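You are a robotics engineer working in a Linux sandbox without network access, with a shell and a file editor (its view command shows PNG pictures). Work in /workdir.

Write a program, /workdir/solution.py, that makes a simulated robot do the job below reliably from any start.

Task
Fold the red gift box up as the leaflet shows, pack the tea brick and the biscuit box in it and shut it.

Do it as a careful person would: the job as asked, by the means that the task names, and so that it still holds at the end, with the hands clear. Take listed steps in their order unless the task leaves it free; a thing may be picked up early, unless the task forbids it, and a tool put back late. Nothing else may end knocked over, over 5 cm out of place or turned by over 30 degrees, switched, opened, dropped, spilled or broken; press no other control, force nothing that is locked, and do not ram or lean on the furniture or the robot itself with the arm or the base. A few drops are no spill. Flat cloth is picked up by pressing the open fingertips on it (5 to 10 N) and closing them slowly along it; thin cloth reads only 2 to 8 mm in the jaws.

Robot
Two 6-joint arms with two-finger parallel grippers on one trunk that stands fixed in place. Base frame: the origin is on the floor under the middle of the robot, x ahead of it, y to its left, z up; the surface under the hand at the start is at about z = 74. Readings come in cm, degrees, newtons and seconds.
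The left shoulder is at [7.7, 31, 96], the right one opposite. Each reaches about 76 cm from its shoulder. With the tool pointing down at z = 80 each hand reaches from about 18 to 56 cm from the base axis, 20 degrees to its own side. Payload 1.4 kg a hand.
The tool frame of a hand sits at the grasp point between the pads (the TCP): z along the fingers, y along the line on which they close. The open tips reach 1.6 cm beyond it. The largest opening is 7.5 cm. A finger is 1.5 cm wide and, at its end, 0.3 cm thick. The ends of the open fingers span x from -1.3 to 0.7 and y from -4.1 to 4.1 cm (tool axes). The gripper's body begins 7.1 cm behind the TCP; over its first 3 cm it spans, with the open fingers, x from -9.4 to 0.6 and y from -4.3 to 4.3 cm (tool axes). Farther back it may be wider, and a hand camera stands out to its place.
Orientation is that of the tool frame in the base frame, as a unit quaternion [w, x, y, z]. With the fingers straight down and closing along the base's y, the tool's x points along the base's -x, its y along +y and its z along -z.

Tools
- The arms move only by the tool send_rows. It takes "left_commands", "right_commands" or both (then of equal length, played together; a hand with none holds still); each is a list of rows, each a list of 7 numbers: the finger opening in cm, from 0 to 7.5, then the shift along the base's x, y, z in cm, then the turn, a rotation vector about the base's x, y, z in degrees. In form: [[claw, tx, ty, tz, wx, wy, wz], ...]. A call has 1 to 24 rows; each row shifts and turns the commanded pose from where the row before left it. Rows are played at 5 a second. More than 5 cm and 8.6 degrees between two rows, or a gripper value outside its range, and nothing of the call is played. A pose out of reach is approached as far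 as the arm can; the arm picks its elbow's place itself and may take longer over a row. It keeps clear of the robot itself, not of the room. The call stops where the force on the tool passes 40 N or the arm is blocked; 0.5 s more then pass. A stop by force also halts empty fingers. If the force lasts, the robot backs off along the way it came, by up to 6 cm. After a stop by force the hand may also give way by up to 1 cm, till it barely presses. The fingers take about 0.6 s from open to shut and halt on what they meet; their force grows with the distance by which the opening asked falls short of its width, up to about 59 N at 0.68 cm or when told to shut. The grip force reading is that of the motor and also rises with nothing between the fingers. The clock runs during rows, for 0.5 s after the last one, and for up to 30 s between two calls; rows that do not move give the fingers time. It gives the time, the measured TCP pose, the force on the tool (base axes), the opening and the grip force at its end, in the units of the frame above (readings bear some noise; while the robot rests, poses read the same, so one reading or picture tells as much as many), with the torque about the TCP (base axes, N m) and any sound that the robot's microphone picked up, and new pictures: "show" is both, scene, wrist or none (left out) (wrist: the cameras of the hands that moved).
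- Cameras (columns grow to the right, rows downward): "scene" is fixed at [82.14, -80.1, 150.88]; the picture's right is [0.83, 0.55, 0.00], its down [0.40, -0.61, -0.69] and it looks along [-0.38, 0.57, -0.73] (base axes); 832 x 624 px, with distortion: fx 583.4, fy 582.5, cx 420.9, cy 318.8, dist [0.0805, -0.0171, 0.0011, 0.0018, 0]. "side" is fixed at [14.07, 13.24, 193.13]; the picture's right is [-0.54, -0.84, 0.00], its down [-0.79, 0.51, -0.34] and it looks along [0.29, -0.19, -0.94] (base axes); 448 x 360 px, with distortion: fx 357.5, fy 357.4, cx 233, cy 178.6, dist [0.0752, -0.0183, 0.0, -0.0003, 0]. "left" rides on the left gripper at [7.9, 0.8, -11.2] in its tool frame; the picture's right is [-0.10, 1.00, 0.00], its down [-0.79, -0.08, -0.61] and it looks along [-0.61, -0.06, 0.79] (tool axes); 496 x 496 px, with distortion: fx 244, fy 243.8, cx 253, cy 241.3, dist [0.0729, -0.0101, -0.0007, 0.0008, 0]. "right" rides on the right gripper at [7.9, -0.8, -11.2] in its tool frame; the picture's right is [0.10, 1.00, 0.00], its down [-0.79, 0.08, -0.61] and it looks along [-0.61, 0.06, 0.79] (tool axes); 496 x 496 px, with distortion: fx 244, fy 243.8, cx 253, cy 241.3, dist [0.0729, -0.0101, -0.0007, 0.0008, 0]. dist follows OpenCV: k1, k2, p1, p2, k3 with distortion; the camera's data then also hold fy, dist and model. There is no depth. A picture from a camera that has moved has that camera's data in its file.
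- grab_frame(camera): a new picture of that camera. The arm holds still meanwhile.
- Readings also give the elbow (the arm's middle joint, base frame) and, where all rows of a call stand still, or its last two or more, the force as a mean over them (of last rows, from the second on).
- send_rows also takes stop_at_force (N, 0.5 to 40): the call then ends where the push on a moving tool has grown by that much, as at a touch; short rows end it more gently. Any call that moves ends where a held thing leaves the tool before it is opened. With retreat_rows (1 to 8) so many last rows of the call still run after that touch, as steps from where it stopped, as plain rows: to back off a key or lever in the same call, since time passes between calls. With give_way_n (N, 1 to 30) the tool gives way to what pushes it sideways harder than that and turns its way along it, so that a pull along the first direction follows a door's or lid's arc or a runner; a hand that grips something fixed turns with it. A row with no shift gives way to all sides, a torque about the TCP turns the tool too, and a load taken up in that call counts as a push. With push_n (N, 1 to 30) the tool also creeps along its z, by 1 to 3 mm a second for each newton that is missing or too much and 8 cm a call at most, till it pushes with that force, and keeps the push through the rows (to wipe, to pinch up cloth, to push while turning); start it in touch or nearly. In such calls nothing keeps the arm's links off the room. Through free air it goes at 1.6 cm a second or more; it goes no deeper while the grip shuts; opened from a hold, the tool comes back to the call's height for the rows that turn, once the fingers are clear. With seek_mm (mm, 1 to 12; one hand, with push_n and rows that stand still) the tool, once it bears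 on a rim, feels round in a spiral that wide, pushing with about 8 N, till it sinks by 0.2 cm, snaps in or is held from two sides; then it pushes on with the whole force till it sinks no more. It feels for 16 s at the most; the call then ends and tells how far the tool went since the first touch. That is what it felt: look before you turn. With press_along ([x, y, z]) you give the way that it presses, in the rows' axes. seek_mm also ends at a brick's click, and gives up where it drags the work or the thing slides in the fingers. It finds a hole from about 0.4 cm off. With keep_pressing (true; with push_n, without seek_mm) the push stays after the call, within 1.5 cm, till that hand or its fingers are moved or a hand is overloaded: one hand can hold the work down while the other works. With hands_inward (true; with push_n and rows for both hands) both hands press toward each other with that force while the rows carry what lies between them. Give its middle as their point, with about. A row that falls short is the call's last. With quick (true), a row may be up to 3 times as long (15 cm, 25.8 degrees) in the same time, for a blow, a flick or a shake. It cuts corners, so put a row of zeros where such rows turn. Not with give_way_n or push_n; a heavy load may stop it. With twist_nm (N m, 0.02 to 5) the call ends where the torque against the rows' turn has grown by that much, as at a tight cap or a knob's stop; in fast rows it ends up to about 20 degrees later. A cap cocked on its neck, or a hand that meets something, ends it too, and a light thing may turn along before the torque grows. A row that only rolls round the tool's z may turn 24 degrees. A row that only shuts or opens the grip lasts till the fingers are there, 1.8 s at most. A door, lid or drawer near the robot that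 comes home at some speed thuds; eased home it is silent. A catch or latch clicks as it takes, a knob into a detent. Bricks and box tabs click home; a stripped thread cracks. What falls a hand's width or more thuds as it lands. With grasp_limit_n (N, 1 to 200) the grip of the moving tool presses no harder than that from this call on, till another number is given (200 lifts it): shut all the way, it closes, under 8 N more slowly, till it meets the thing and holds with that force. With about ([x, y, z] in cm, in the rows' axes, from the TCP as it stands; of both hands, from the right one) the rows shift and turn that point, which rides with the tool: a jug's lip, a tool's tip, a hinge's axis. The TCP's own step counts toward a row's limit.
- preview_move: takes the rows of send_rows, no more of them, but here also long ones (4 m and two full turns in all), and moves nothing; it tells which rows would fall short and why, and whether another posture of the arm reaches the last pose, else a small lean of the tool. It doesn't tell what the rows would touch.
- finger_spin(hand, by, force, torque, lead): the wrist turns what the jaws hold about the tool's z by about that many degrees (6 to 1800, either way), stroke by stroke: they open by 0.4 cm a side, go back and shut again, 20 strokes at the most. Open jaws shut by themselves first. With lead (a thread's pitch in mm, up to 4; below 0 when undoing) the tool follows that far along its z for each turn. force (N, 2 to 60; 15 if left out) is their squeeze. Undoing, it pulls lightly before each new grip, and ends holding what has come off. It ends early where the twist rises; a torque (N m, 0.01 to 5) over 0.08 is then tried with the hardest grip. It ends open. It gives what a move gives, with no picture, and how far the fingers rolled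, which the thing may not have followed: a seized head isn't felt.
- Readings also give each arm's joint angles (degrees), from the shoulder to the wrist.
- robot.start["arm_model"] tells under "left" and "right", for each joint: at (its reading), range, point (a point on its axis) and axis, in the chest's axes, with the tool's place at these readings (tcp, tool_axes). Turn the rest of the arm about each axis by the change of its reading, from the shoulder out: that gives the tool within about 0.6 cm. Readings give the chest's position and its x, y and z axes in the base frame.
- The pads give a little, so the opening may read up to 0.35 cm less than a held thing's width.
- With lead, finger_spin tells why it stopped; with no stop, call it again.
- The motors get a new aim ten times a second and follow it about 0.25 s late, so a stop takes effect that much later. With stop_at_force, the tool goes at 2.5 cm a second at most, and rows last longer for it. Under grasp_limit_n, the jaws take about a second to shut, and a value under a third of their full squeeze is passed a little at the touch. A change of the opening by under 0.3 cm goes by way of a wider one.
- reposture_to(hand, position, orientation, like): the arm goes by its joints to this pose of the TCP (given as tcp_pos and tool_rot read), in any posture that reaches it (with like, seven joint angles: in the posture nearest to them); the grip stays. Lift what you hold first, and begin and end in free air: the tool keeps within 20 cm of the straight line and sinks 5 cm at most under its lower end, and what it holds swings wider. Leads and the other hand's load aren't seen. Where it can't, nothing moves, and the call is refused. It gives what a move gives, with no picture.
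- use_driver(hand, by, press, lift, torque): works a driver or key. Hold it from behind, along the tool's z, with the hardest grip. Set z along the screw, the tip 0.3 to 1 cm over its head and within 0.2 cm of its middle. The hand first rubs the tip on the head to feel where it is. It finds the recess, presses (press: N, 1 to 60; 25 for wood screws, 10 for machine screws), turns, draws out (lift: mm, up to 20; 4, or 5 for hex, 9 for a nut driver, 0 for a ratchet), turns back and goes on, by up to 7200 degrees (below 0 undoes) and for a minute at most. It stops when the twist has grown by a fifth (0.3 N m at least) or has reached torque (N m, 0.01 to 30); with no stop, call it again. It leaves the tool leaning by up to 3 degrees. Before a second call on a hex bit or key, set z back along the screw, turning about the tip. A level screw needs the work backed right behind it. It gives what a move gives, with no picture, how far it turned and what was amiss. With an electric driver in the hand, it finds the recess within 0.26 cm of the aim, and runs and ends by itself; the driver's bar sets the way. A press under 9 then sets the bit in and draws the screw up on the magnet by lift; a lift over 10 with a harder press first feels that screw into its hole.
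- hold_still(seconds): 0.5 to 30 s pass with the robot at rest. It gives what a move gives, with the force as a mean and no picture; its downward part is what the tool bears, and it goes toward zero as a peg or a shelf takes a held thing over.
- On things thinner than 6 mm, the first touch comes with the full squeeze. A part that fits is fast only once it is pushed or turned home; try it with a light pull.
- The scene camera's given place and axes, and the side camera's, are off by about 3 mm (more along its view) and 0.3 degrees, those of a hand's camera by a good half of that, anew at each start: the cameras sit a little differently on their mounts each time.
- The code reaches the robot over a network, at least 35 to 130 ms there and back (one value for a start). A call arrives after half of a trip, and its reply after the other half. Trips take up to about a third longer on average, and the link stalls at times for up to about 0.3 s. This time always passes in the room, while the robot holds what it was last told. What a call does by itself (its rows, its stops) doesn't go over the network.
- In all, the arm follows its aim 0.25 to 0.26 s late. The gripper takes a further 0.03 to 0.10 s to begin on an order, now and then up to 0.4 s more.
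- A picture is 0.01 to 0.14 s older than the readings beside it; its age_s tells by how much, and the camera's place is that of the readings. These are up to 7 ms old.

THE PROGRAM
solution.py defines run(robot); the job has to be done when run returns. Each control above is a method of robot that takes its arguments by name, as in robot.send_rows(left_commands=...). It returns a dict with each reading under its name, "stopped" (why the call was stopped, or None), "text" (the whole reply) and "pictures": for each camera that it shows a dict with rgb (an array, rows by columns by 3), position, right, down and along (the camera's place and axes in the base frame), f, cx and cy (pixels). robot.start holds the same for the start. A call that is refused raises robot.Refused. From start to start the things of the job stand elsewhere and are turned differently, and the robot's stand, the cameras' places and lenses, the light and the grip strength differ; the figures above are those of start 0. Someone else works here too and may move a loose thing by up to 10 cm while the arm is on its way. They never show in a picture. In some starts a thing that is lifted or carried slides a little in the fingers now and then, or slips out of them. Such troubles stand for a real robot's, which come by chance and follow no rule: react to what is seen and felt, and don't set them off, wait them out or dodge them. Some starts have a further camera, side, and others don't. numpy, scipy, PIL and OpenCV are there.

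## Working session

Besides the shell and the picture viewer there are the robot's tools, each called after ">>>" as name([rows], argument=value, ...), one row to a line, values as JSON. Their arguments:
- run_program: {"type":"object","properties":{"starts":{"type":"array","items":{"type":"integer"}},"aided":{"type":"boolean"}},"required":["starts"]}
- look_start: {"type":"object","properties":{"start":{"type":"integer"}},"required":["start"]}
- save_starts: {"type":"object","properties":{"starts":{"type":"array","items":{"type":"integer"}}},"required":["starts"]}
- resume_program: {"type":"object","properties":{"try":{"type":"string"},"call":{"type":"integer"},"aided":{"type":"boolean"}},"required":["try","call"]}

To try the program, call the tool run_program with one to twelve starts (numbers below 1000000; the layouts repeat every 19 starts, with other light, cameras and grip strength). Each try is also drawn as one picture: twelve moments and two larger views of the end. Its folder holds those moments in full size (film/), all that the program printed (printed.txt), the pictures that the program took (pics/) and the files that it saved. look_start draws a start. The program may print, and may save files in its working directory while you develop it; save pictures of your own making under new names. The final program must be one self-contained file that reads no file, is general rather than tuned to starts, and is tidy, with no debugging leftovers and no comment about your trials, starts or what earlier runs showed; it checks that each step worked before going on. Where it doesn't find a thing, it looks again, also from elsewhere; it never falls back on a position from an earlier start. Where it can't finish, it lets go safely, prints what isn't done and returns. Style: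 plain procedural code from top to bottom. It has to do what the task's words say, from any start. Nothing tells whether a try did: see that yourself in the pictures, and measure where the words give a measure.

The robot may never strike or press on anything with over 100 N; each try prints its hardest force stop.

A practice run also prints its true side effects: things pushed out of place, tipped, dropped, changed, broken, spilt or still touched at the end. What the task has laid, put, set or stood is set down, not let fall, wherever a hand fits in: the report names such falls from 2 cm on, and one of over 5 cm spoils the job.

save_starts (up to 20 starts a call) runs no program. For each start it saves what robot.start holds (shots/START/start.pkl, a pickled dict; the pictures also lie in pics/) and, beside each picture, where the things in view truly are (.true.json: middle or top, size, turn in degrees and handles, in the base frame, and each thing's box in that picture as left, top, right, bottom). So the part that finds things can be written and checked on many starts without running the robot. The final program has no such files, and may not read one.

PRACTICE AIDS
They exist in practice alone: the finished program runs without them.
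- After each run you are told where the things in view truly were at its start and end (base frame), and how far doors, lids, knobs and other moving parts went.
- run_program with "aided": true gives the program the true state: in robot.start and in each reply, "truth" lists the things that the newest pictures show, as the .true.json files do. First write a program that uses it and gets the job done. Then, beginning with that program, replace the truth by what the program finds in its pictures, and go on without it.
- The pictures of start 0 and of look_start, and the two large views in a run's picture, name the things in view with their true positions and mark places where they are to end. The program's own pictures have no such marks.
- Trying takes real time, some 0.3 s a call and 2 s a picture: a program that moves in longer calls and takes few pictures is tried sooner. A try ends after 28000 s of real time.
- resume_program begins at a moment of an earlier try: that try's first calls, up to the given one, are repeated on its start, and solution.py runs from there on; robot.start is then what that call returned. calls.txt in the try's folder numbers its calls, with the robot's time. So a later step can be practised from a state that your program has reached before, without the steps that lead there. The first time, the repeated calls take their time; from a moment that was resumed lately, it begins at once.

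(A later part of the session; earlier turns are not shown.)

```bash
cd /workdir && cat dev/steps.py
```

```text
# ---------------------------------------------------------------- steps
WORK_PLACE = np.array([38.3, 11.0, 0.0])  # where both arms reach all round the box
PAD = (0.6, 0, 0)  # the corner of a fingertip that a forward lean sets on the table


def both(make):
    return {hand: make(hand) for hand in HANDS}


def other(hand):
    return HANDS[hand == "left"]


def set_place(value):
    S["x"][PLACE_AT:PLACE_AT + 3] = value


def guess(spread, **folds):
    for name, value in folds.items():
        expect(ANGLE_AT[name.replace("_", " ")], value, spread)


def stops(start, end, step):
    return np.linspace(start, end, int(abs(end - start) / step) + 2)[1:]


def turned_about(waypoint, point, turn, gap=None, force=NO_FORCE):
    """A waypoint carried round a point of the box frame."""
    frame = rot_z(place()[2])
    r, c = frame @ turn @ frame.T, to_base(point)
    return c + r @ (waypoint[0] - c), r @ waypoint[1], waypoint[2] if gap is None else gap, frame @ np.asarray(force, float)


def raised(hand, by, gap=None):
    pos, tool, old_gap, _ = aimed(hand)
    return pos + [0, 0, by], tool, old_gap if gap is None else gap, NO_FORCE


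def look(*doubted):
    """Fit the box to the last pictures. A doubted panel may stand anywhere, not just where it is expected."""
    views = views_of(S["reply"])
    for name in doubted:
        index, expected = ANGLE_AT[name], angles()[name]
        covers = {angle: cover(views, {index: angle}) for angle in np.arange(expected, -10, -12)}
        best = max(covers, key=covers.get, default=expected)
        dev("doubt " + name, expected, *(c - covers[expected] for c in covers.values()))
        if best != expected and covers[best] > covers[expected] + 20:
            expect(index, best, 7)
    kept = S["x"].copy(), S["cov"].copy()
    share = fit_views(views)
    seen(share)
    if share < 0.3:
        S["x"], S["cov"] = kept
        figures = range(PLACE_AT, PLACE_AT + 3)
        simplex = place() + np.vstack([np.zeros(3), np.diag([4.0, 4.0, 12.0])])
        set_place(minimize(lambda p: -cover(views, dict(zip(figures, p))), place(), method="Nelder-Mead",
                           options={"initial_simplex": simplex, "xatol": 0.3, "fatol": 5}).x)
        loosen_place(1.0, 3.0)
        share = fit_views(views)
        seen(share)
        if share < 0.15:
            raise Trouble("the box is not to be made out")


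def edge_way(hand, x, crease, r, angle, force=(0, 0), out=0.0, z0=0.0, drag=NO_FORCE):
    """One fingertip at the end of a flap that stands at this angle; the force is inward and upward."""
    s = SIDE[hand]
    point = (x, s * (crease + r * np.cos(angle * RAD) + out), z0 + r * np.sin(angle * RAD))
    stretch = np.clip(np.linalg.norm(to_base(point)[:2] - (6, 30 * s)) - 48, 0, 15)
    follow = min(0.8 * angle, 3.05 * crease - 18)  # as far as the wrists stay apart
    tool = rot_x(s * follow) @ tool_axes(7 * s, 7 + 0.22 * angle + 2 * stretch, -9 * s)
    return way(point, tool, 3.4, int(s), np.array([0, -s * force[0], force[1]]) + drag, PAD)


def edge_tip(hand):
    return tip_now(hand, int(SIDE[hand]), PAD)


def over_ends(x, reach):
    return both(lambda h: edge_way(h, x, reach, 0, 0, out=1.2, z0=5))


def land_at_ends(x, reach):
    """Set a fingertip of each hand on the table at opposite ends of the blank."""
    move(8, **both(lambda h: edge_way(h, x, reach, 0, 0, out=1.2, z0=1.0)))
    move(1.5, **both(lambda h: edge_way(h, x, reach, 0, 0, (0, -3), 1.2)))


def leave_ends(x, reach):
    move(8, **both(lambda h: edge_way(h, x, reach, 0, 0, out=2.5, z0=max(edge_tip(h)[2], 0.3))))
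    move(12, 1, "both", **both(lambda h: raised(h, 8)))
    loosen_place(0.7, 2.5)


def pry(x, crease, r, lift, knee, angle, squeeze=9.0):
    """Squeeze the blank end to end and bend both flaps up by the friction on their ends."""
    def edge(hand, a, force):
        return edge_way(hand, x, crease, r, a, force, 0.0, z0[hand])

    def load(a):
        return squeeze, min(lift, 0.6 + a * lift / knee) / np.cos(a * RAD) - squeeze * np.tan(a * RAD)

    swing(**over_ends(x, crease + r))
    land_at_ends(x, crease + r)
    move(3, 1, **both(lambda h: [edge_way(h, x, crease, r, 0, (inward, -5)) for inward in (4, squeeze)]))
    z0 = both(lambda h: edge_tip(h)[2])
    asked, got = both(lambda h: 0.0), both(lambda h: 0.0)
    for _ in range(11):
        for h in HANDS:
            asked[h] += np.clip(0.9 * (angle + 3 - got[h]), 0, 8)
        move(3, 1, **both(lambda h: edge(h, asked[h], load(got[h]))))
        got = both(lambda h: np.degrees(np.arcsin(np.clip((edge_tip(h)[2] - z0[h]) / r, 0, 1))))
        dev("pry", *got.values())
        slipped = edge_tip("left")[1] - edge_tip("right")[1] < sum(crease + r * np.cos(got[h] * RAD) for h in HANDS) - 3
        if slipped or min(got.values()) > angle - 2:
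            break
    move(3, **both(lambda h: [edge(h, got[h] - 15, load(got[h] - 15)), edge(h, got[h] - 15, (0, 0))]))
    leave_ends(x, crease + r)


def press(hand, point, lean, force):
    """Hold the box down with shut fingertips."""
    swing(**{hand: way((*point, 8), lean)})
    move(8, **{hand: way((*point, 1.3), lean)})
    move(1.5, **{hand: way((*point, 0.5), lean, force=(0, 0, -3))})
    move(8, **{hand: way((*point, 0.5), lean, force=(0, 0, -force))})


def aside(hand, gap=0.0):
    return way((-3, 21 * SIDE[hand], 17), (-45 * SIDE[hand], 25, 0), gap)


def step_back(*doubted):
    """Lift both hands off, take them aside and see how the box stands."""
    move(14, **both(lambda h: [raised(h, 0), raised(h, max(0.0, 9.5 - tip_aimed(h)[2]))]))
    swing(1, "none" if S["cut_short"] else "both", **both(lambda h: aside(h, S["gap"][h])))
    if S["cut_short"]:
        regain_aim()
        swing(1, "both", **both(lambda h: aside(h, S["gap"][h])))
    loosen_place(0.5, 1.5)
    look(*doubted)


def let_go():
    """Stop pushing and open fingers that may hold card."""
    S["load"] = None
    move(10, 2, **both(lambda h: [raised(h, 0), raised(h, 0, max(S["gap"][h], 3.0))]))


def pinched(hand, what, least=0.09):
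    dev("pinch " + what, S["reply"][hand + "_finger_gap"] * 100)
    if S["reply"][hand + "_finger_gap"] < least and "DRY" not in globals():
        raise Trouble("the fingers missed the " + what)


def fold(step, hand, name, least):
    """Work a panel till it stays at this angle at least."""
    for S["tries"] in range(3):
        mark(step.__name__ + " " + hand)
        before = angles()[name]
        try:
            step(hand)
        except Trouble as trouble:
            print("%s: %s" % (name, trouble))
            guess(8, **{name: max(before, min(angles()[name] / 2, least - 5))})
            let_go()
        step_back(name)
        if angles()[name] >= least:
            return
    raise Trouble("the %s does not stay folded" % name)


def crease_back_ear(hand):
    """Fold a back ear flat onto the lying wall, so that it springs back to upright."""
    s, name = SIDE[hand], hand + " back ear"

    def behind(angle, force=0.0):
        along, normal = rot_x(s * angle) @ [0, s, 0], rot_x(s * angle) @ [0, 0, 1]
        lean = (10 * s, 0, -s * np.interp(angle, (90, 170), (35, 15)))
        return way([9, 9.5 * s, 0.15] + 4.2 * along - 0.45 * normal, lean, force=force * normal)

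    press(other(hand), (9, -3 * s), (-30 * s, 3, 17 * s), 18)
    swing(**{hand: way((9, 18 * s, 5), (10 * s, 0, -35 * s))})
    move(8, **{hand: [way((9, y * s, 0.6), (10 * s, 0, -35 * s)) for y in (16.5, 14.2)]})
    guess(4, **{name: 172})
    move(10, **{hand: [behind(a, 2) for a in stops(15, 174, 15)]})
    wait(0.5)
    guess(6, **{name: 92})
    move(12, **{hand: [behind(a) for a in stops(174, 75, 20)]})


def grip_ear(hand, tilt, pitch, up=2.6):
    """Take a standing back ear between the pads; the wall stands at this tilt."""
    s, e = SIDE[hand], angles()[hand + " back ear"]

    def on_ear(back, gap):
        point = [5.9, 0, 0.15] + rot_y(-tilt) @ [up, s * (9.5 + 3.5 * np.cos(e * RAD)), 2.8]
        return way(point, (0, pitch, 0), gap, at=(0, 0, back))

    if np.linalg.norm(on_ear(0, 4)[0] - aimed(hand)[0]) > 7:
        swing(**{hand: on_ear(6, 4)})
    move(10, **{hand: on_ear(0, 4)})
    move(10, 3, **{hand: on_ear(0, 0)})
    pinched(hand, "back ear")
    return aimed(hand)


def loosen_front(hand):
    """Keep the front wall on the table and tip the floor up by a back ear, which starts the front crease."""
    s, holder = SIDE[hand], other(hand)
    lean = (80 * s, 38, 6 * s)
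    press(holder, (-8.3, -1 * s), lean, 15)
    grip = grip_ear(hand, 0, -8)

    def tipped(angle, force=0.0):
        return turned_about(grip, (-5.9, 0, 0.15), rot_y(-angle), force=rot_y(-angle - 15) @ [0, 0, force])

    move(8, 3, **{hand: [tipped(a, 2.5) for a in stops(0, 58, 10)]})
    dev("tipped")
    move(10, **{hand: [tipped(a, 0.5) for a in stops(58, 22, 10)]})
    guess(6, front=26)
    move(8, **{holder: [raised(holder, 0), way((-9, -3 * s, 7), lean)]})
    move(8, **{hand: [tipped(a) for a in stops(22, 0, 10)]})
    move(10, 2, **{hand: raised(hand, 0, 4)})


def crease_front_wall(hand, depth=152):
    """Fold the front wall down over the floor with the nearer of the open fingers."""
    s, start = SIDE[hand], angles()["front"]
    low = max(11, start - 18)

    def behind(angle, force=0.0, inward=0.0, out=0.0):
        along, normal = rot_y(angle) @ [-1, 0, 0], rot_y(angle) @ [0, 0, 1]
        point = [-5.9, 4.5 * s, 0.15] + (np.interp(angle, (30, 90), (5.45, 5.0)) + out) * along - 0.4 * normal
        lean = (-90 * s, 30, s * np.interp(angle, (50, 110), (25, 10)))
        return way(point, lean, 7.5, -int(s), force * normal - inward * along)

    press(other(hand), (2.6, -4.5 * s), (20 * s, 14, 25 * s), 22)
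    swing(**{hand: raised_from(behind(low, out=1.6), 7)})
    move(8, **{hand: behind(low, out=1.6)})
    for angle in (low, low + 9, *stops(low + 9, depth, 16), depth):
        guess(5, front=max(angle, start))
        force = np.interp(angle, (low, low + 20, 130, 150), (1, 4, 4, 9))
        nudge(hand, behind(angle, force, np.interp(angle, (50, 80), (3, 0))), most=20)
    wait(12)
    guess(6, front=0.57 * depth)
    move(10, **{hand: [behind(a, np.interp(a, (90, depth), (0, 3))) for a in stops(depth, 75, 20)]})
    guess(5, left_front_ear=-13, right_front_ear=-13)


def raised_from(waypoint, by):
    return (waypoint[0] + [0, 0, by], *waypoint[1:])


def crease_front_ear(hand, depth=152):
    """Pinch a front ear from above and twist it round toward its standing wall."""
    s, name = SIDE[hand], hand + " front ear"

    def held(angle, gap, z=3.3, lead=0.0):
        point = [-5.9, 9.5 * s, z] + rot_z(-s * angle) @ [0, 4.0 * s, 0]
        return way(point, (s * (90 - angle - lead), 0, 0), gap)

    press(other(hand), (0, -13 * s), (10 * s, 5, 15 * s), 15)
    start = (-12, -32, 15)[S["tries"]]
    swing(**{hand: held(start, 6.5, 10, 20 - start)})
    move(10, **{hand: held(start, 6.5, 3.3, 20 - start)})
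    move(8, 2, **{hand: held(20, 0)})
    pinched(hand, name)
    guess(4, **{name: depth})
    move(8, **{hand: [held(a, 0) for a in stops(20, depth, 12)]})
    pinched(hand, name)
    wait(15)
    guess(6, **{name: 0.58 * depth})
    move(10, **{hand: [held(a, 0) for a in stops(depth, 0.58 * depth, 12)]})
    move(10, 1, **{hand: raised(hand, 0, 3)})
    guess(3, front=angles()["front"])


def guess_side(hand, spread, outer, fold):
    guess(spread, **{hand + " outer": outer, hand + " top": fold / 2, hand + " inner": fold / 2})


def on_flap(hand, outer, fold, roll, gap=0.0, force=0.0, r=4.6):
    """The inner fingertip behind the inner wall of a side flap that is bent by these angles."""
    s = SIDE[hand]
    point = np.array([-0.4 - max(roll, 0) * (0.03 + 0.004 * gap), 9.83 * s, 0.15])
    for length, angle in ((6.49, outer), (0.69, outer + fold / 2), (r, outer + fold)):
        point += rot_x(s * angle) @ [0, s * length, 0]
    normal = rot_x(s * (outer + fold)) @ [0, 0, 1]
    return way(point - 0.4 * normal, (0, 30, -s * roll), gap, -int(s), force * normal)


def raise_side(hand, gap):
    """Get under a side flap, stand it up and start its fold. A push low on the inner wall breaks the lower crease first."""
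    s = SIDE[hand]
    swing(**{hand: way((-1.4, 26 * s, 5), (0, 30, -35 * s))})
    move(8, **{hand: [way((-1.4, y * s, 0.8), (0, 30, -35 * s)) for y in (25, 22.6)]})
    guess_side(hand, 5, 90, 20)
    move(10, **{hand: [on_flap(hand, a, 20, 35, force=1.0, r=np.interp(a, (50, 90), (4.6, 2.3))) for a in stops(4, 90, 15)]})
    move(8, 1, **{hand: on_flap(hand, 90, 22, 30, gap, 1.5, 2.3)})
    move(4, 1, **{hand: [on_flap(hand, 90, fold, 30, gap, force, 2.3) for fold, force in ((30, 4), (42, 6.5), (55, 6.5))]})
    trace(hand)


def bend_side(hand):
    """Bend a side flap so far that it stays half rolled, and will pass inside the lid's wing."""
    press(other(hand), (-0.5, -4 * SIDE[hand]), (0, 12, 12 * SIDE[hand]), 24)
    raise_side(hand, 0.0)
    guess_side(hand, 5, 90, 65)
    move(8, **{hand: on_flap(hand, 90, 66, 28, force=3.5, r=3.5)})
    trace(hand)
    wait(3)
    guess_side(hand, 8, 50, 38)
    move(10, **{hand: [on_flap(hand, 80, 55, 28), on_flap(hand, 60, 40, 30), on_flap(hand, 42, 30, 30)]})


def crank_back_wall(hand, start, end, pitch):
    """Turn the back wall up by one of its ears."""
    grip = grip_ear(hand, start, pitch, 3.4)

    def cranked(angle, force):
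        return turned_about(grip, (5.9, 0, 0.15), rot_y(start - angle), force=rot_y(-angle - 37) @ [-0.5 * angle / 10, 0, force])

    for angle in stops(start, end, 20):
        guess(4, back=angle)
        nudge(hand, cranked(angle, 2), speed=10)
    return cranked


def crease_back_wall(hand):
    """Turn the back wall upright in two grips; let go, it stays more than half way up."""
    s = SIDE[hand]
    press(other(hand), (-0.3, -5.2 * s), (0, 27, 9 * s), 15)
    for start, end, pitch, rest in ((0, 56, -6, 25), (25, 92, -16, 46))[int(angles()["back"] > 14):]:
        cranked = crank_back_wall(hand, start, end, pitch)
        wait(3 if start == 0 else 8)
        guess(4, back=rest)
        move(10, **{hand: [cranked(a, 0) for a in stops(end, rest, 10)]})
        move(10, 1, **{hand: raised(hand, 0, 4)})
        dev("free")


def on_side_wall(hand, z, gap, force=0.0):
    return way((-0.4, 9.5 * SIDE[hand], z), (0, 30, 0), gap, force=(0, 0, -force))


def start_roll(hand):
    """Get a side flap between the open fingers, with its outer wall upright and its inner wall level."""
    a = angles()
    outer, bend = a[hand + " outer"], a[hand + " top"] + a[hand + " inner"]
    if outer < 20 and bend < 50:
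        raise_side(hand, 7.5)
        path = [on_flap(hand, 90, 72, 27, 7.5, 3.5, 3.6), on_flap(hand, 90, 90, 25, 7.5, 2)]
    elif bend < 70:
        path = [on_flap(hand, outer - 12, bend - 10, 25, 7.5), on_flap(hand, 90, 40, 25, 7.5, 1),
                on_flap(hand, 90, 70, 25, 7.5, 2), on_flap(hand, 90, 90, 25, 7.5, 2)]
    else:
        path = [straddle(hand, outer, bend - 12, 35, spare=2.5), straddle(hand, outer, bend, 35),
                straddle(hand, (outer + 90) / 2, bend, 28), straddle(hand, 90, bend, 18)]
    if np.linalg.norm(path[0][0] - aimed(hand)[0]) > 6:
        swing(**{hand: raised_from(path[0], 4)})
    guess_side(hand, 4, 90, 90)
    move(8, **{hand: path})
    return max(bend, 90)


def clamp_side(hand):
    """Shut the fingers till the inner wall stands upright. Its tabs rub on the floor, so ease off where it sticks."""
    move(4, 1, **{hand: on_side_wall(hand, 1.4, 1.9, 2)})
    for squeeze in (0.8, 0.6, 0.4, 0.0, 0.0, 0.0):
        move(4, 2, **{hand: on_side_wall(hand, 1.4, squeeze, 2 if squeeze > 0.7 else -3)})
        trace(hand)
        width = S["reply"][hand + "_finger_gap"]
        if width < 1.1:
            return
        move(4, 1, **{hand: on_side_wall(hand, 1.4, width + 0.3)})
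    raise Trouble("the %s inner wall sticks" % hand)


def roll_side(hand):
    """Straddle a side flap, shut the fingers on it and press its tabs into the floor."""
    bend = start_roll(hand)
    guess_side(hand, 4, 90, 145)
    move(6, **{hand: [straddle(hand, 90, a, roll) for a, roll in ((98, 18), (110, 10), (125, 4), (142, 0)) if a > bend]})
    trace(hand)
    wait(7)
    guess_side(hand, 2, 90, 180)
    S["clicks"] = 0
    move(6, **{hand: [straddle(hand, 90, 150, -1, 5.3), straddle(hand, 90, 160, -1, 5.6)]})
    trace(hand)
    clamp_side(hand)
    for _ in range(3):
        move(4, 2, **{hand: [on_side_wall(hand, 1.4, 0.8, force) for force in (3, 13)]})
        trace(hand)
        S["x"][PLACE_AT:PLACE_AT + 2] += rot_z(place()[2])[:2, 1] * (tip_now(hand) - tip_aimed(hand))[1]
        move(4, 1, **{hand: [on_side_wall(hand, 1.4, 0.8, 3), on_side_wall(hand, 1.4, 1.3, 3)]})
        trace(hand)
        if S["clicks"]:
            break
    move(10, **{hand: [on_side_wall(hand, 1.7, 3.0), on_side_wall(hand, 8.3, 3.0), on_side_wall(hand, 8.0, 0.0)]})
    move(2, 1, **{hand: on_side_wall(hand, 7.1, 0.0, 4)})
    move(2, 1, **{hand: on_side_wall(hand, 7.1, 0.0, 14)})
    trace(hand)
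    move(10, **{hand: on_side_wall(hand, 8.5, 0.0)})
    if not S["clicks"] and "DRY" not in globals():
        raise Trouble("the %s wall's tabs did not click" % hand)


def set_side(hand, hold, held):
    """Roll a side wall in, while the other hand holds the box; a wall that springs open is rolled again."""
    for S["tries"] in range(3):
        mark("roll " + hand)
        try:
            if S["tries"] or not held:
                hold(other(hand))
            return roll_side(hand)
        except Trouble as trouble:
            print("%s side wall: %s" % (hand, trouble))
            move(10, 2, **{hand: [raised(hand, 0), raised(hand, 0, 7.0)]})
            move(10, **{hand: raised(hand, max(0.0, 10 - tip_aimed(hand)[2]))})
            release(other(hand))
            guess_side(hand, 6, 90, 180)
            flap = [ANGLE_AT[hand + part] for part in (" outer", " top", " inner")]
            step_back()
            views = views_of(S["reply"])
            outer, bend = max(((outer, bend) for outer in (3, 30, 45, 57, 70, 90) for bend in (15, 35, 75, 95, 115, 180)),
                              key=lambda pair: cover(views, dict(zip(flap, (pair[0], pair[1] / 2, pair[1] / 2)))))
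            guess_side(hand, 6, outer, bend)
            look()
            if bend == 180 and outer == 90:
                return
    raise Trouble("the %s side wall does not stay rolled in" % hand)


def hold_back_wall(hand):
    """Keep the back wall upright by its ear."""
    start = angles()["back"]
    cranked = crank_back_wall(hand, start, 89, start - 42)
    move(8, 1, "both", **{hand: cranked(89, 2)})
    loosen_place(0.7, 2.0)
    look()


def release(hand):
    """Let go of the back wall's ear or of a side wall, and rise clear of it."""
    loose(hand, 4.0)
    move(10, **{hand: way((-1, 9.5 * SIDE[hand], 10), (0, 40, 0), 4.0)})


def hold_side_wall(hand):
    if tip_aimed(hand)[2] > 9:
        swing(**{hand: on_side_wall(hand, 9.5, 3.0)})
    move(10, **{hand: [on_side_wall(hand, 8.5, 3.0), on_side_wall(hand, 3.0, 3.0)]})
    move(10, 3, **{hand: on_side_wall(hand, 3.0, 0.0)})
    move(10, **{hand: on_side_wall(hand, 3.0, 0.0, 14)})


def loose(hand, gap=4.5):
    """Stop pushing, and open the fingers where they are."""
    move(10, 1, **{hand: [raised(hand, 0), raised(hand, 0, gap)]})


def straddle(hand, outer, fold, roll, r=4.6, spare=0.0):
    """The inner fingertip on the inner wall, and the outer finger against the outer wall."""
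    s = SIDE[hand]
    pos, tool = on_flap(hand, outer, fold, roll, r=r)[:2]
    tip = to_box(pos + tool @ TIP)
    across, up = 9.95 - s * tip[1], 6.6 - tip[2]
    if roll > 0:
        gap = (across * np.sin(outer * RAD) + tip[2] * np.cos(outer * RAD)) / np.sin((outer + roll) * RAD)
    else:
        gap = across * np.cos(roll * RAD) - up * np.sin(roll * RAD)
    force = (0, -s * np.interp(fold, (90, 110, 150, 180), (1, 2, 1, 0)), np.interp(fold, (90, 150, 180), (-2, -2.5, -2)))
    return way(tip, (0, 30, -s * roll), min(gap + spare, 7.5), -int(s), NO_FORCE if spare else force)


def on_lid(point, tilt):
    """A point given along the lid, across it and off its inner face; the lid leans forward by the tilt."""
    return [5.9, 0, 0.15] + rot_y(-angles()["back"]) @ [6.51, 0, 0] + rot_y(-90 - tilt) @ np.asarray(point, float)


def lid_tilt():
    return angles()["back"] + angles()["lid"] - 90


def hold_front_wall(hand):
    def at(z, gap, force=0.0):
        return way((-6.05, 5.5 * SIDE[hand], z), (-90 * SIDE[hand], 48, 0), gap, force=(0, 0, -force))

    swing(**{hand: at(10, 3)})
    move(10, **{hand: at(3.6, 3)})
    move(10, 3, **{hand: at(3.6, 0)})
    pinched(hand, "front wall")
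    if not at_work_place(0.6, 2.0):
        set_place(WORK_PLACE)
        move(3, 1, **{hand: at(3.6, 0)})
    move(10, **{hand: at(3.6, 0, 14)})


def crease_wing(hand):
    """Twist a wing square, then pinch it flat against the lid, so that it springs back to square and no farther."""
    s, name, tilt = SIDE[hand], hand + " wing", lid_tilt()
    tool = rot_y(-tilt) @ tool_axes(-90 * s, 61, 0)

    def held(angle, gap, r=3.0):
        point = on_lid([6.3, 8.7 * s, 0] + rot_x(s * angle) @ [0, r * s, 0], tilt)
        return way(point, rot_y(-tilt) @ tool_axes(s * (angle - 90), 48, 0), gap)

    def behind(angle, force=0.0, r=3.7):
        along, normal = rot_x(s * angle) @ [0, s, 0], rot_x(s * angle) @ [0, 0, 1]
        point = [6.3, 8.7 * s, 0] + r * along - 0.45 * normal
        gap = point[2] + np.interp(angle, (100, 125, 150), (3.5, 1.0, 0.4))
        return way(on_lid(point, tilt), tool, min(gap, 7.5), -int(s), (0, normal[1] * force, 0))

    def pinch(gap):
        return way(on_lid((6.3, 5.6 * s, max(gap / 2 - 0.4, 0.2)), tilt), tool, gap)

    hold_front_wall(other(hand))
    swing(**{hand: raised_from(held(12, 4.5, 7.0), 2)})
    move(10, **{hand: held(5, 4.5)})
    move(10, 2, **{hand: held(5, 0)})
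    pinched(hand, name)
    guess(4, **{name: 105})
    move(10, **{hand: [held(a, 0) for a in stops(5, 105, 12)]})
    guess(4, **{name: 52})
    move(12, **{hand: [held(a, 0) for a in stops(105, 52, 15)]})
    move(12, **{hand: [held(52, 3), held(52, 3, 7.0), behind(25, r=7.0), behind(35)]})
    guess(4, **{name: 172})
    move(8, **{hand: [behind(a, min((a - 45) / 16, 4.5)) for a in stops(50, 155, 18)]})
    trace(hand)
    move(6, 2, **{hand: pinch(0.0)})
    trace(hand)
    pinched(hand, name, 0.35)
    wait(2)
    guess(4, **{name: 99})
    move(8, **{hand: [pinch(1.2)] + [behind(a, r=3.3) for a in (150, 125, 100, 70)] + [behind(50, r=7.0)]})
    trace(hand)
    loose(other(hand))
    guess(1.5, back=85, lid=0)


def crease_tuck(hand, depth=100):
    """Pinch the tuck flap and turn it forward. It has to stay springy, as it holds the lid shut."""
    s, start = SIDE[hand], lid_tilt()

    def held(angle, gap, back=0.0):
        tilt = start - angle / 10
        point = on_lid([11.44, 3 * s, 0] + rot_y(-angle) @ [2.6, 0, 0], tilt)
        return way(point, rot_y(-tilt - angle) @ tool_axes(-90 * s, 50, 0), gap, at=(0, 0, back))

    hold_front_wall(other(hand))
    swing(**{hand: held(0, 5, 7)})
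    move(10, **{hand: held(0, 5)})
    move(10, 3, **{hand: held(0, 0)})
    pinched(hand, "tuck flap")
    guess(4, tuck=depth)
    for angle in stops(0, depth, 35):
        move(8, **{hand: [held(a, 0) for a in (angle - 20, angle - 10, angle)]})
    trace(hand)
    guess(6, tuck=0.52 * depth)
    move(10, **{hand: [held(a, 0) for a in stops(depth, 0.52 * depth, 12)]})
    move(10, 1, **{hand: held(0.52 * depth, 4)})
    move(10, **{hand: held(0.52 * depth, 4, 7)})
    loose(other(hand))
    guess(4, lid=angles()["lid"])


def roof(hand, tilt, tuck, force, r=3.6):
    """One fingertip on the tuck flap, pushing toward the lid's hinge, and the other on the lid."""
    s, lean = SIDE[hand], np.interp(tilt, (22, 60), (0, 33))
    tip, hinge = on_lid([11.44, -s, 0] + rot_y(-tuck) @ [r, 0, -0.15], tilt), on_lid((0, -s, -0.15), tilt)
    inward, normal = (hinge - tip) / np.linalg.norm(hinge - tip), rot_y(-90 - tilt)[:, 2]
    gap = (hinge - tip) @ normal / (rot_y(-lean)[:, 0] @ normal) + np.interp(tuck, (85, 100), (1.5, 0))
    push = force * inward + min(force / 2.5, 2.4) * rot_y(90) @ inward
    return way(tip, rot_y(-lean) @ tool_axes(-90 * s, 25, 0), min(gap, 7.5), -int(s), push, PAD)


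def on_top_of_lid(hand, tilt, lean, force, gap=6.0):
    s = SIDE[hand]
    return way(on_lid((8.6, -s, -0.15), tilt), rot_y(-lean) @ tool_axes(-90 * s, 25, 0), gap, int(s),
               force * rot_y(-90 - tilt)[:, 2], PAD)


def behind_box(hand, out, force=0.0, aside=0.0):
    """Both open fingers against the back wall."""
    s = SIDE[hand]
    return way((7.1 + out, (2.6 + aside) * s, 5.4 + aside / 2), (0, -8, -36 * s), 7.5, -int(s), (-force, 0, 0))


def shut_lid(hand):
    """Fold the tuck flap in with one finger while the other brings the lid down; the other hand backs the box."""
    stop, start, tuck = other(hand), lid_tilt(), angles()["tuck"]
    swing(**{stop: behind_box(stop, 2, aside=10), hand: raised_from(roof(hand, start, tuck - 14, 0, 4.6), 3)})
    move(8, **{stop: [behind_box(stop, 2), behind_box(stop, 0)], hand: roof(hand, start, tuck - 14, 0, 4.6)})
    move(8, **{hand: [roof(hand, min(start + 5, 45), 75, 2, 4.1), roof(hand, min(start + 10, 45), 92, 3.5)]})
    trace(hand)
    for tilt, tuck, force in ((14, 101, 4.5), (28, 106, 5.5), (42, 111, 6.5), (52, 113, 7), (61, 113, 7), (70, 112, 6)):
        if tilt < start + 10:
            continue
        guess(4, lid=tilt + 90 - angles()["back"], tuck=tuck)
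        push = roof(hand, tilt, tuck, force)
        move(6, **{hand: push, stop: behind_box(stop, 0, max((rot_z(-place()[2]) @ push[3])[0] - 2, 0))})
        trace(hand)
    move(4, **{hand: on_top_of_lid(hand, 77, 17, 4.5, 4.4), stop: behind_box(stop, 0.7)})
    trace(hand)
    move(6, **{hand: on_top_of_lid(hand, 82, -3, 4.5)})
    trace(hand)
    guess(3, lid=180 - angles()["back"], tuck=90)
    move(3, **{hand: on_top_of_lid(hand, 90, -8, 7)})
    trace(hand)
    S["shut"] = tip_now(hand, SIDE[hand], PAD)[2] < tip_aimed(hand, SIDE[hand], PAD)[2] + 0.4
    wait(20)
    move(8, **{stop: [behind_box(stop, 2), behind_box(stop, 2, aside=10)], hand: on_top_of_lid(hand, 72, -8, 0)})
    trace(hand)
```

```bash
cd /workdir && cat dev/k.py dev/v.py dev/est.py
```

```text
import re

import numpy as np
import cv2
from scipy.optimize import least_squares, minimize
from scipy.spatial.transform import Rotation as Rot

HANDS = ("left", "right")
SIDE = {"left": 1.0, "right": -1.0}
TABLE_Z = 74.0

# ---------------------------------------------------------------- arm kinematics
JOINT_LO = np.array([-148.0, -88.0, 17.0, -88.0, 2.0, -118.0])  # the elbow is kept short of straight
JOINT_HI = np.array([173.0, 118.0, 175.0, 88.0, 178.0, 118.0])
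UPPER, FORE_X, FORE_Z, WRIST = 26.4, 24.5, 6.0, 7.4
TCP_FROM_WRIST = np.array([4.4, 0.0, 16.63])
DOWN = np.diag([-1.0, 1.0, -1.0])


def rot_x(a):
    c, s = np.cos(np.radians(a)), np.sin(np.radians(a))
    return np.array([[1, 0, 0], [0, c, -s], [0, s, c]])


def rot_y(a):
    c, s = np.cos(np.radians(a)), np.sin(np.radians(a))
    return np.array([[c, 0, s], [0, 1, 0], [-s, 0, c]])


def rot_z(a):
    c, s = np.cos(np.radians(a)), np.sin(np.radians(a))
    return np.array([[c, -s, 0], [s, c, 0], [0, 0, 1]])


def arm_chain(hand, q):
    """Points on the six joint axes, the axes, and the tool's place and axes."""
    s = SIDE[hand]
    base = np.array([6.0, 30.0 * s, 96.0])
    r1 = rot_z(-s * q[0])
    shoulder = base + r1[:, 0] * 2.0
    r2 = r1 @ rot_y(q[1])
    elbow = shoulder + r2[:, 2] * UPPER
    r3 = r2 @ rot_y(q[2] - 90)
    pitch = elbow + r3 @ [FORE_X, 0, FORE_Z]
    r4 = r3 @ rot_y(q[3] - 90)
    wrist = pitch - r4[:, 2] * WRIST
    r5 = r4 @ rot_x(s * (q[4] - 90))
    tool = r5 @ rot_z(s * q[5]) @ DOWN
    points = np.array([base, shoulder, elbow, pitch, wrist, wrist])
    axes = np.array([[0, 0, -s], r1[:, 1], r1[:, 1], r1[:, 1], s * r4[:, 0], s * r5[:, 2]])
    return points, axes, wrist + tool @ TCP_FROM_WRIST, tool


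def forward(hand, q):
    return arm_chain(hand, q)[2:]


def inverse(hand, pos, tool):
    """Elbow-up joint angles for a tool pose; the elbow straightens where it is too far."""
    s = SIDE[hand]
    w = pos - tool @ TCP_FROM_WRIST - [6.0, 30.0 * s, 96.0]
    swing = np.degrees(np.arctan2(w[1], w[0]))
    m = rot_z(-swing) @ tool @ DOWN
    lean = np.degrees(np.arctan2(m[0, 2], m[2, 2]))
    yaw = -np.degrees(np.arcsin(np.clip(m[1, 2], -1, 1)))
    roll = np.degrees(np.arctan2(m[1, 0], m[1, 1]))
    x = np.hypot(w[0], w[1]) - 2.0 + WRIST * np.sin(np.radians(lean))
    z = w[2] + WRIST * np.cos(np.radians(lean))
    fore, d = np.hypot(FORE_X, FORE_Z), np.hypot(x, z)
    bend = np.degrees(np.arccos(np.clip((d * d - UPPER ** 2 - fore ** 2) / (2 * UPPER * fore), -1, 1)))
    lift = np.degrees(np.arctan2(x, z) - np.arctan2(fore * np.sin(np.radians(bend)), UPPER + fore * np.cos(np.radians(bend))))
    elbow = bend + np.degrees(np.arctan2(FORE_Z, FORE_X))
    return np.array([-s * swing, lift, elbow, lean + 180 - lift - elbow, 90 + s * yaw, s * roll])


def joint_room(q):
    """Degrees left to the nearest joint limit."""
    return min(np.min(q - JOINT_LO), np.min(JOINT_HI - q))


def read_joints(reply, hand):
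    return np.delete(np.array(reply[hand + "_joint angles"], float), 2)


def read_pose(reply, hand):
    w, x, y, z = reply[hand + "_tool_rot"]
    return np.array(reply[hand + "_tcp_pos"], float), Rot.from_quat([x, y, z, w]).as_matrix()


def tool_axes(yaw, pitch=0.0, roll=0.0):
    """Fingers down, turned by yaw; pitch leans the tips toward the yaw direction, roll to its left."""
    return rot_z(yaw) @ rot_y(-pitch) @ rot_x(roll) @ DOWN


def turn_between(a, b):
    return Rot.from_matrix(b @ a.T).as_rotvec(degrees=True)

# ---------------------------------------------------------------- the blank
# Box frame: origin under the middle of the floor, x toward the lid, y to the left.
CARD = 0.3


def mirrored(half):
    return half + [(x, -y) for x, y in reversed(half)]


def blank_panels():
    """name: (parent, point on the crease, its axis, outline when flat)"""
    notch = [(-12.38, -1.12), (-11.59, -0.79), (-11.26, 0.0), (-11.59, 0.79), (-12.38, 1.12)]
    panels = {
        "floor": (None, None, None, mirrored([(-5.9, 9.83), (5.9, 9.83)])),
        "front": ("floor", (-5.9, 0), (0, 1), mirrored([(-12.38, 9.5), (-5.9, 9.5)]) + notch),
        "back": ("floor", (5.9, 0), (0, -1), mirrored([(5.9, 9.5), (12.41, 9.5)])),
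        "lid": ("back", (12.41, 0), (0, -1), mirrored([(12.41, 8.7), (23.85, 8.7)])),
        "tuck": ("lid", (23.85, 0), (0, -1),
                 mirrored([(23.85, 8.25), (27.8, 8.25), (28.8, 7.98), (29.53, 7.25), (29.8, 6.25)])),
    }
    ear = [(6.25, 9.5), (6.25, 14.55), (6.65, 14.97), (10.7, 14.97), (12.1, 12.15), (12.1, 9.5)]
    wing = [(12.55, 8.7), (13.0, 9.97), (13.8, 11.27), (15.5, 12.92), (17.75, 14.3), (21.3, 14.3), (23.3, 8.7)]
    for hand, s in SIDE.items():
        for name, parent, y, outline in (
                ("front ear", "front", 9.5, [(-x, y) for x, y in ear]),
                ("back ear", "back", 9.5, ear),
                ("outer", "floor", 9.83, [(-6.04, 9.83), (-6.04, 16.35), (6.04, 16.35), (6.04, 9.83)]),
                ("top", hand + " outer", 16.32, [(-5.6, 16.32), (-5.6, 17.01), (5.6, 17.01), (5.6, 16.32)]),
                ("inner", hand + " top", 17.01, [(-5.6, 17.01), (-5.35, 23.35), (5.35, 23.35), (5.6, 17.01)]),
                ("wing", "lid", 8.7, wing)):
            panels[hand + " " + name] = (parent, (0, s * y), (s, 0), [(x, s * y) for x, y in outline])
    return panels


PANELS = blank_panels()
NAMES = list(PANELS)


def panel_frames(place, angles):
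    """For each panel the turn and shift that take its flat points to the base frame."""
    frames = {"floor": (rot_z(place[2]), np.array([place[0], place[1], TABLE_Z + CARD / 2]))}
    for name, (parent, pivot, axis, _) in PANELS.items():
        if parent:
            a = angles.get(name, 0.0)
            turn = rot_x(a * axis[0]) if axis[0] else rot_y(a * axis[1])
            p = np.array([pivot[0], pivot[1], 0.0])
            r, t = frames[parent]
            frames[name] = (r @ turn, t + r @ (p - turn @ p))
    return frames


def outline_samples(step=0.5):
    """Points along every panel's rim on both faces: panel, point, direction, outward direction."""
    rows = []
    for i, name in enumerate(NAMES):
        poly = np.array(PANELS[name][3], float)
        ahead = np.roll(poly, -1, 0)
        sense = np.sign(np.sum(poly[:, 0] * ahead[:, 1] - poly[:, 1] * ahead[:, 0]))
        for a, b in zip(poly, ahead):
            length = np.linalg.norm(b - a)
            d = (b - a) / length
            n = max(1, int(round(length / step)))
            for k in range(n):
                for z in (-CARD / 2, CARD / 2):
                    rows.append([i, *(a + d * length * (k + 0.5) / n), z, *d, 0, sense * d[1], -sense * d[0], 0])
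    rows = np.array(rows)
    return rows[:, 0].astype(int), rows[:, 1:4], rows[:, 4:7], rows[:, 7:10]


RIM_PANEL, RIM_POINT, RIM_ALONG, RIM_OUT = outline_samples()


def carried(frames, panel, points, shift=True):
    r = np.array([frames[n][0] for n in NAMES])[panel]
    out = np.einsum("nij,nj->ni", r, points)
    return out + np.array([frames[n][1] for n in NAMES])[panel] if shift else out


# ---------------------------------------------------------------- pictures
def make_view(pic):
    """A picture without lens distortion, with its colour measures and its camera."""
    k = np.array([[pic["f"], 0, pic["cx"]], [0, pic.get("fy", pic["f"]), pic["cy"]], [0, 0, 1.0]])
    rgb = cv2.undistort(np.ascontiguousarray(pic["rgb"]), k, np.array(pic.get("dist", np.zeros(5)), float))
    c = cv2.GaussianBlur(rgb.astype(np.float32), (0, 0), 0.7) + 2.0
    r, g, b = c[..., 0], c[..., 1], c[..., 2]
    red, warm, light = (r - g) / (r + g), (g - b) / (g + b), c.max(2)
    card = (red > 0.35) & (light > 35)
    seen = card.sum() > 300
    return {"k": k, "rgb": rgb, "red": red, "warm": warm, "light": light,
            "level": np.median(red[card]) - 0.16 if seen else 0.29,
            "warm level": np.median(warm[card]) + 0.035 if seen else 0.135,
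            "pos": np.array(pic["position"], float),
            "axes": Rot.from_matrix(np.array([pic["right"], pic["down"], pic["along"]], float).T).as_matrix()}


def to_pixels(k, pos, axes, points):
    c = (points - pos) @ axes
    z = np.maximum(c[..., 2], 1e-3)
    return np.stack([k[0, 0] * c[..., 0] / z + k[0, 2], k[1, 1] * c[..., 1] / z + k[1, 2]], -1), c[..., 2]


def sample(image, uv):
    uv = uv.astype(np.float32)
    if uv.ndim == 2:
        return sample(image, uv[:, None])[:, 0]
    return cv2.remap(image, uv[..., 0], uv[..., 1], cv2.INTER_LINEAR, borderMode=cv2.BORDER_CONSTANT)


def clip_near(points, pos, axes, near=1.5):
    depth = (points - pos) @ axes[:, 2] - near
    if depth.min() > 0:
        return points
    out = []
    for i in range(len(points)):
        if (depth[i - 1] > 0) != (depth[i] > 0):
            out.append(points[i - 1] + (points[i] - points[i - 1]) * depth[i - 1] / (depth[i - 1] - depth[i]))
        if depth[i] > 0:
            out.append(points[i])
    return np.array(out)


def box_mask(view, pos, axes, frames):
    mask = np.zeros(view["red"].shape, np.uint8)
    for name in NAMES:
        r, t = frames[name]
        flat = np.array(PANELS[name][3], float) @ r[:, :2].T + t
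        for z in (-CARD / 2, 0.0, CARD / 2):
            poly = clip_near(flat + z * r[:, 2], pos, axes)
            if len(poly) > 2:
                uv = to_pixels(view["k"], pos, axes, poly)[0]
                cv2.fillPoly(mask, [np.round(uv * 8).astype(np.int32)], 255, cv2.LINE_8, 3)
    return mask


def silhouette(view, pos, axes, frames):
    """The rim points that lie on the box's outline in a view, their pixels and outward normals."""
    world = carried(frames, RIM_PANEL, RIM_POINT)
    uv, depth = to_pixels(view["k"], pos, axes, world)
    d = to_pixels(view["k"], pos, axes, world + 0.1 * carried(frames, RIM_PANEL, RIM_ALONG, False))[0] - uv
    normal = np.stack([d[:, 1], -d[:, 0]], 1) / (np.linalg.norm(d, axis=1, keepdims=True) + 1e-9)
    inward = to_pixels(view["k"], pos, axes, world - 0.5 * carried(frames, RIM_PANEL, RIM_OUT, False))[0] - uv
    normal *= np.where(np.sum(normal * inward, 1) > 0, -1.0, 1.0)[:, None]
    twin = np.arange(len(uv)) ^ 1
    h, w = view["red"].shape
    keep = (depth > 3) & (np.sum((uv - uv[twin]) * normal, 1) > 0)
    keep &= (uv[:, 0] > 4) & (uv[:, 0] < w - 5) & (uv[:, 1] > 4) & (uv[:, 1] < h - 5)
    index = np.nonzero(keep)[0]
    if len(index):
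        mask = box_mask(view, pos, axes, frames)
        free = (sample(mask, uv[index] + 2.2 * normal[index]) < 64) & (sample(mask, uv[index] + 5 * normal[index]) < 64)
        index = index[free]
    return index, uv[index], normal[index]


def find_edges(view, uv, normal, reach):
    """How far along each normal red card gives way to table; nan where it does not."""
    t = np.arange(-reach - 3, reach + 4, dtype=np.float32)
    line = uv[:, None] + normal[:, None] * t[None, :, None]
    red, warm, light = (sample(view[key], line) for key in ("red", "warm", "light"))
    inside, outside = red[:, :-7], red[:, 7:]
    level = view["level"]
    ok = (red[:, 3:-4] >= level) & (red[:, 4:-3] < level) & (inside > level + 0.03) & (outside < level - 0.03)
    ok &= (warm[:, 7:] > view["warm level"]) & (light[:, 7:] > min(45.0, 0.5 * view["wood"][2]))
    a, b = red[:, 3:-4], red[:, 4:-3]
    where = t[3:-4] + (a - level) / np.maximum(a - b, 1e-6)
    cost = np.where(ok, np.abs(where), np.inf)
    best = np.argmin(cost, 1)
    rows = np.arange(len(uv))
    return np.where(np.isfinite(cost[rows, best]), where[rows, best], np.nan)

# ---------------------------------------------------------------- what is known, and how well
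# One state vector holds the errors of both arms (joint offsets, mount of the arm, mount of its
# camera), those of the fixed cameras, the box's place and the angle of every crease.
ARM_AT = {"left": 0, "right": 18}
CAMERA_AT = {"scene": 36, "side": 42}
PLACE_AT = 48
ANGLE_AT = {name: 50 + i for i, name in enumerate(NAMES) if i}
STATE_SIZE = 50 + len(NAMES)
RAD = np.pi / 180
S = {}


def descends(name, root):
    return name == root or (PANELS[name][0] is not None and descends(PANELS[name][0], root))


RIDES_ON = np.array([[descends(name, root) for root in NAMES[1:]] for name in NAMES], float)


def begin(robot):
    arm = [0.7, 0.7, 0.7, 2.8, 2.8, 2.8, 1.2, 0.9, 0.5, 0.3, 0.4, 0.3, 0.17, 0.12, 0.17, 0.2, 0.25, 0.15]
    fixed = [0.4, 0.4, 0.4, 0.3, 0.3, 0.3]
    S.clear()
    S.update(robot=robot, reply=robot.start, load=None, shut=False, clicks=0, tries=0, spot={}, cut_short=set(), x=np.zeros(STATE_SIZE),
             cov=np.diag(np.array(arm * 2 + fixed * 2 + [2.0, 2.0, 3.0] + [0.05] * (len(NAMES) - 1)) ** 2),
             aim={h: read_pose(robot.start, h) for h in HANDS},
             want={h: read_joints(robot.start, h) for h in HANDS},
             drag={h: np.zeros(6) for h in HANDS},
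             push={h: np.zeros(3) for h in HANDS},
             extra={h: np.zeros(3) for h in HANDS},
             gap={h: 7.5 for h in HANDS})


def place():
    return S["x"][PLACE_AT:PLACE_AT + 3]


def angles(x=None):
    x = S["x"] if x is None else x
    return {name: x[i] for name, i in ANGLE_AT.items()}


def expect(index, value, spread):
    """Forget what was known of one figure of the state and put a guess in its place."""
    S["x"][index] = value
    S["cov"][index, :] = S["cov"][:, index] = 0.0
    S["cov"][index, index] = spread ** 2


def loosen_place(cm, degrees):
    for i, spread in enumerate((cm, cm, degrees)):
        S["cov"][PLACE_AT + i, PLACE_AT + i] += spread ** 2


def turned(rotvec):
    return Rot.from_rotvec(np.asarray(rotvec) * RAD).as_matrix()


def joint_slack(hand, q, x):
    """True joint angles less the read ones: offsets, and sag and play under the arm's weight."""
    points, axes, _, tool = arm_chain(hand, q)
    masses = ((1, (points[1] + points[2]) / 2, 1.3), (2, (points[2] + points[3]) / 2, 1.0),
              (3, (points[3] + points[4]) / 2, 0.45), (5, points[4] + tool @ [0.6, 0, 4.8], 1.1))
    load = np.zeros(6)
    for last, centre, kg in masses:
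        arm = centre - points[:last + 1]
        load[:last + 1] += (arm[:, 0] * axes[:last + 1, 1] - arm[:, 1] * axes[:last + 1, 0]) * kg * 0.0981
    slack = np.array([0, 0.05, 0, 0.3, 0.3, 0.3]) * load + np.array([0, 0, 0, 0.13, 0.13, 0.13]) * np.tanh(load / 0.1)
    slack[0] = -0.15 * S["drag"][hand][0]
    return x[ARM_AT[hand]:ARM_AT[hand] + 6] + slack


def arm_mount(hand, x):
    i = ARM_AT[hand]
    r = turned(x[i + 9:i + 12] + [0, -0.7, 0])
    foot = np.array([6.0, 30.0 * SIDE[hand], 96.0])
    return r, foot - r @ foot + x[i + 6:i + 9]


def true_chain(hand, q, x):
    points, axes, pos, tool = arm_chain(hand, q + joint_slack(hand, q, x))
    r, t = arm_mount(hand, x)
    return points @ r.T + t, axes @ r.T, r @ pos + t, r @ tool


def joints_for(hand, pos, tool):
    """The joint readings at which the tool truly has this pose."""
    r, t = arm_mount(hand, S["x"])
    q = inverse(hand, r.T @ (pos - t), r.T @ tool)
    return q - joint_slack(hand, q, S["x"])


def hand_pose(hand):
    """Where the tool truly is now."""
    return true_chain(hand, inverse(hand, *read_pose(S["reply"], hand)), S["x"])[2:]


def screws(points, axes):
    """Twists (per degree) of turns about axes through points, one to a column."""
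    return np.vstack([np.cross(points, axes).T, np.asarray(axes).T]) * RAD


def shifts(axes):
    return np.vstack([np.asarray(axes).T, np.zeros((3, len(axes)))])


def view_pose(view, x, wobble):
    """A camera's true place and axes, and how they move with the state and with its own wobble."""
    name = view["name"]
    moves = np.zeros((6, STATE_SIZE))
    if name in HANDS:
        i = ARM_AT[name]
        points, axes, tcp, tool = true_chain(name, view["q"], x)
        pos = tcp + tool @ (view["mount pos"] + x[i + 12:i + 15])
        frame = tool @ turned(x[i + 15:i + 18]) @ view["mount axes"]
        moves[:, i:i + 18] = np.hstack([screws(points, axes), shifts(np.eye(3)), screws([points[0]] * 3, np.eye(3)),
                                        shifts(tool.T), screws([pos] * 3, tool.T)])
    else:
        i = CAMERA_AT[name]
        pos, frame = view["pos"] + x[i:i + 3], turned(x[i + 3:i + 6]) @ view["axes"]
        moves[:, i:i + 6] = np.hstack([shifts(np.eye(3)), screws([pos] * 3, np.eye(3))])
    own = np.hstack([shifts(np.eye(3)), screws([pos] * 3, np.eye(3))])
    return pos + wobble[:3], turned(wobble[3:]) @ frame, moves, own


def views_of(reply):
    views = []
    for name, pic in reply["pictures"].items():
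        view = make_view(pic)
        view.update(name=name, shown=0, found=0)
        view["wobble"] = np.array([0.06] * 3 + [0.13] * 3) if name in HANDS else np.full(6, 0.01)
        if name in HANDS:
            pos, tool = read_pose(reply, name)
            view.update({"q": inverse(name, pos, tool), "mount pos": tool.T @ (view["pos"] - pos),
                         "mount axes": tool.T @ view["axes"]})
        view["wood"] = wood_colour(view)
        views.append(view)
    return views


def edge_terms(view, x, wobble, cov, least, most):
    """Offsets between the box's outline and the picture's edges, and their derivatives."""
    pos, axes, moves, own = view_pose(view, x, wobble)
    frames = panel_frames(x[PLACE_AT:PLACE_AT + 3], angles(x))
    index, uv, normal = silhouette(view, pos, axes, frames)
    if len(index) < 4:
        return None
    panel = RIM_PANEL[index]
    world = carried(frames, panel, RIM_POINT[index])
    c = (world - pos) @ axes
    g = np.stack([normal[:, 0], normal[:, 1], -np.sum(normal * c[:, :2], 1) / c[:, 2]], 1)
    g = (g * view["k"][0, 0] / c[:, 2:]) @ axes.T
    wrench = np.hstack([g, np.cross(world, g)])
    jac = -wrench @ moves
    jac[:, PLACE_AT:PLACE_AT + 3] = wrench @ np.hstack([shifts(np.eye(3)[:2]), screws([frames["floor"][1]], [[0, 0, 1]])])
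    pivots = [frames[n][0] @ [*PANELS[n][1], 0] + frames[n][1] for n in NAMES[1:]]
    creases = [frames[n][0] @ [*PANELS[n][2], 0] for n in NAMES[1:]]
    jac[:, PLACE_AT + 3:] = (wrench @ screws(pivots, creases)) * RIDES_ON[panel]
    doubt = np.sqrt(np.sum((jac @ cov) * jac, 1))
    reach = np.clip(3 * doubt + 2, least, most)
    offset = find_edges(view, uv, normal, int(np.ceil(reach.max())))
    ok = np.abs(np.nan_to_num(offset, nan=1e3)) <= reach
    shown = np.all([np.abs(sample(evidence(view, "box"), uv + side * normal)) > 0.5 for side in (-4, 4)], 0)
    view["shown"], view["found"] = shown.sum(), np.sum(shown & ok & (np.abs(offset) < 1.5))
    return offset[ok], jac[ok], -wrench[ok] @ own, reach[ok]


def fit_views(views, steps=(60, 45, 30, 20, 12, 8, 5, 3, 3)):
    """Bring the state into line with the outline of the box in these views. Returns the share of it found."""
    n = STATE_SIZE
    size = n + 6 * len(views)
    prior = np.zeros((size, size))
    prior[:n, :n] = np.linalg.inv(S["cov"])
    prior[n:, n:] = np.diag(np.concatenate([v["wobble"] for v in views]) ** -2.0)
    start = np.r_[S["x"], np.zeros(size - n)]
    x = start.copy()
    for most in steps:
        info, pull = prior.copy(), prior @ (start - x)
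        for k, view in enumerate(views):
            own = slice(n + 6 * k, n + 6 * k + 6)
            terms = edge_terms(view, x[:n], x[own], S["cov"], 3, most)
            if terms:
                offset, jac, jac_own, reach = terms
                full = np.zeros((len(offset), size))
                full[:, :n], full[:, own] = jac, jac_own
                scale = np.maximum(reach / 4, 0.7)
                weight = 0.15 / (scale ** 2 + offset ** 2)
                info += full.T @ (full * weight[:, None])
                pull += full.T @ (weight * offset)
        x += np.linalg.solve(info, pull)
    S["x"], S["cov"] = x[:n], np.linalg.inv(info)[:n, :n]
    return sum(view["found"] for view in views) / max(sum(view["shown"] for view in views), 1)
```

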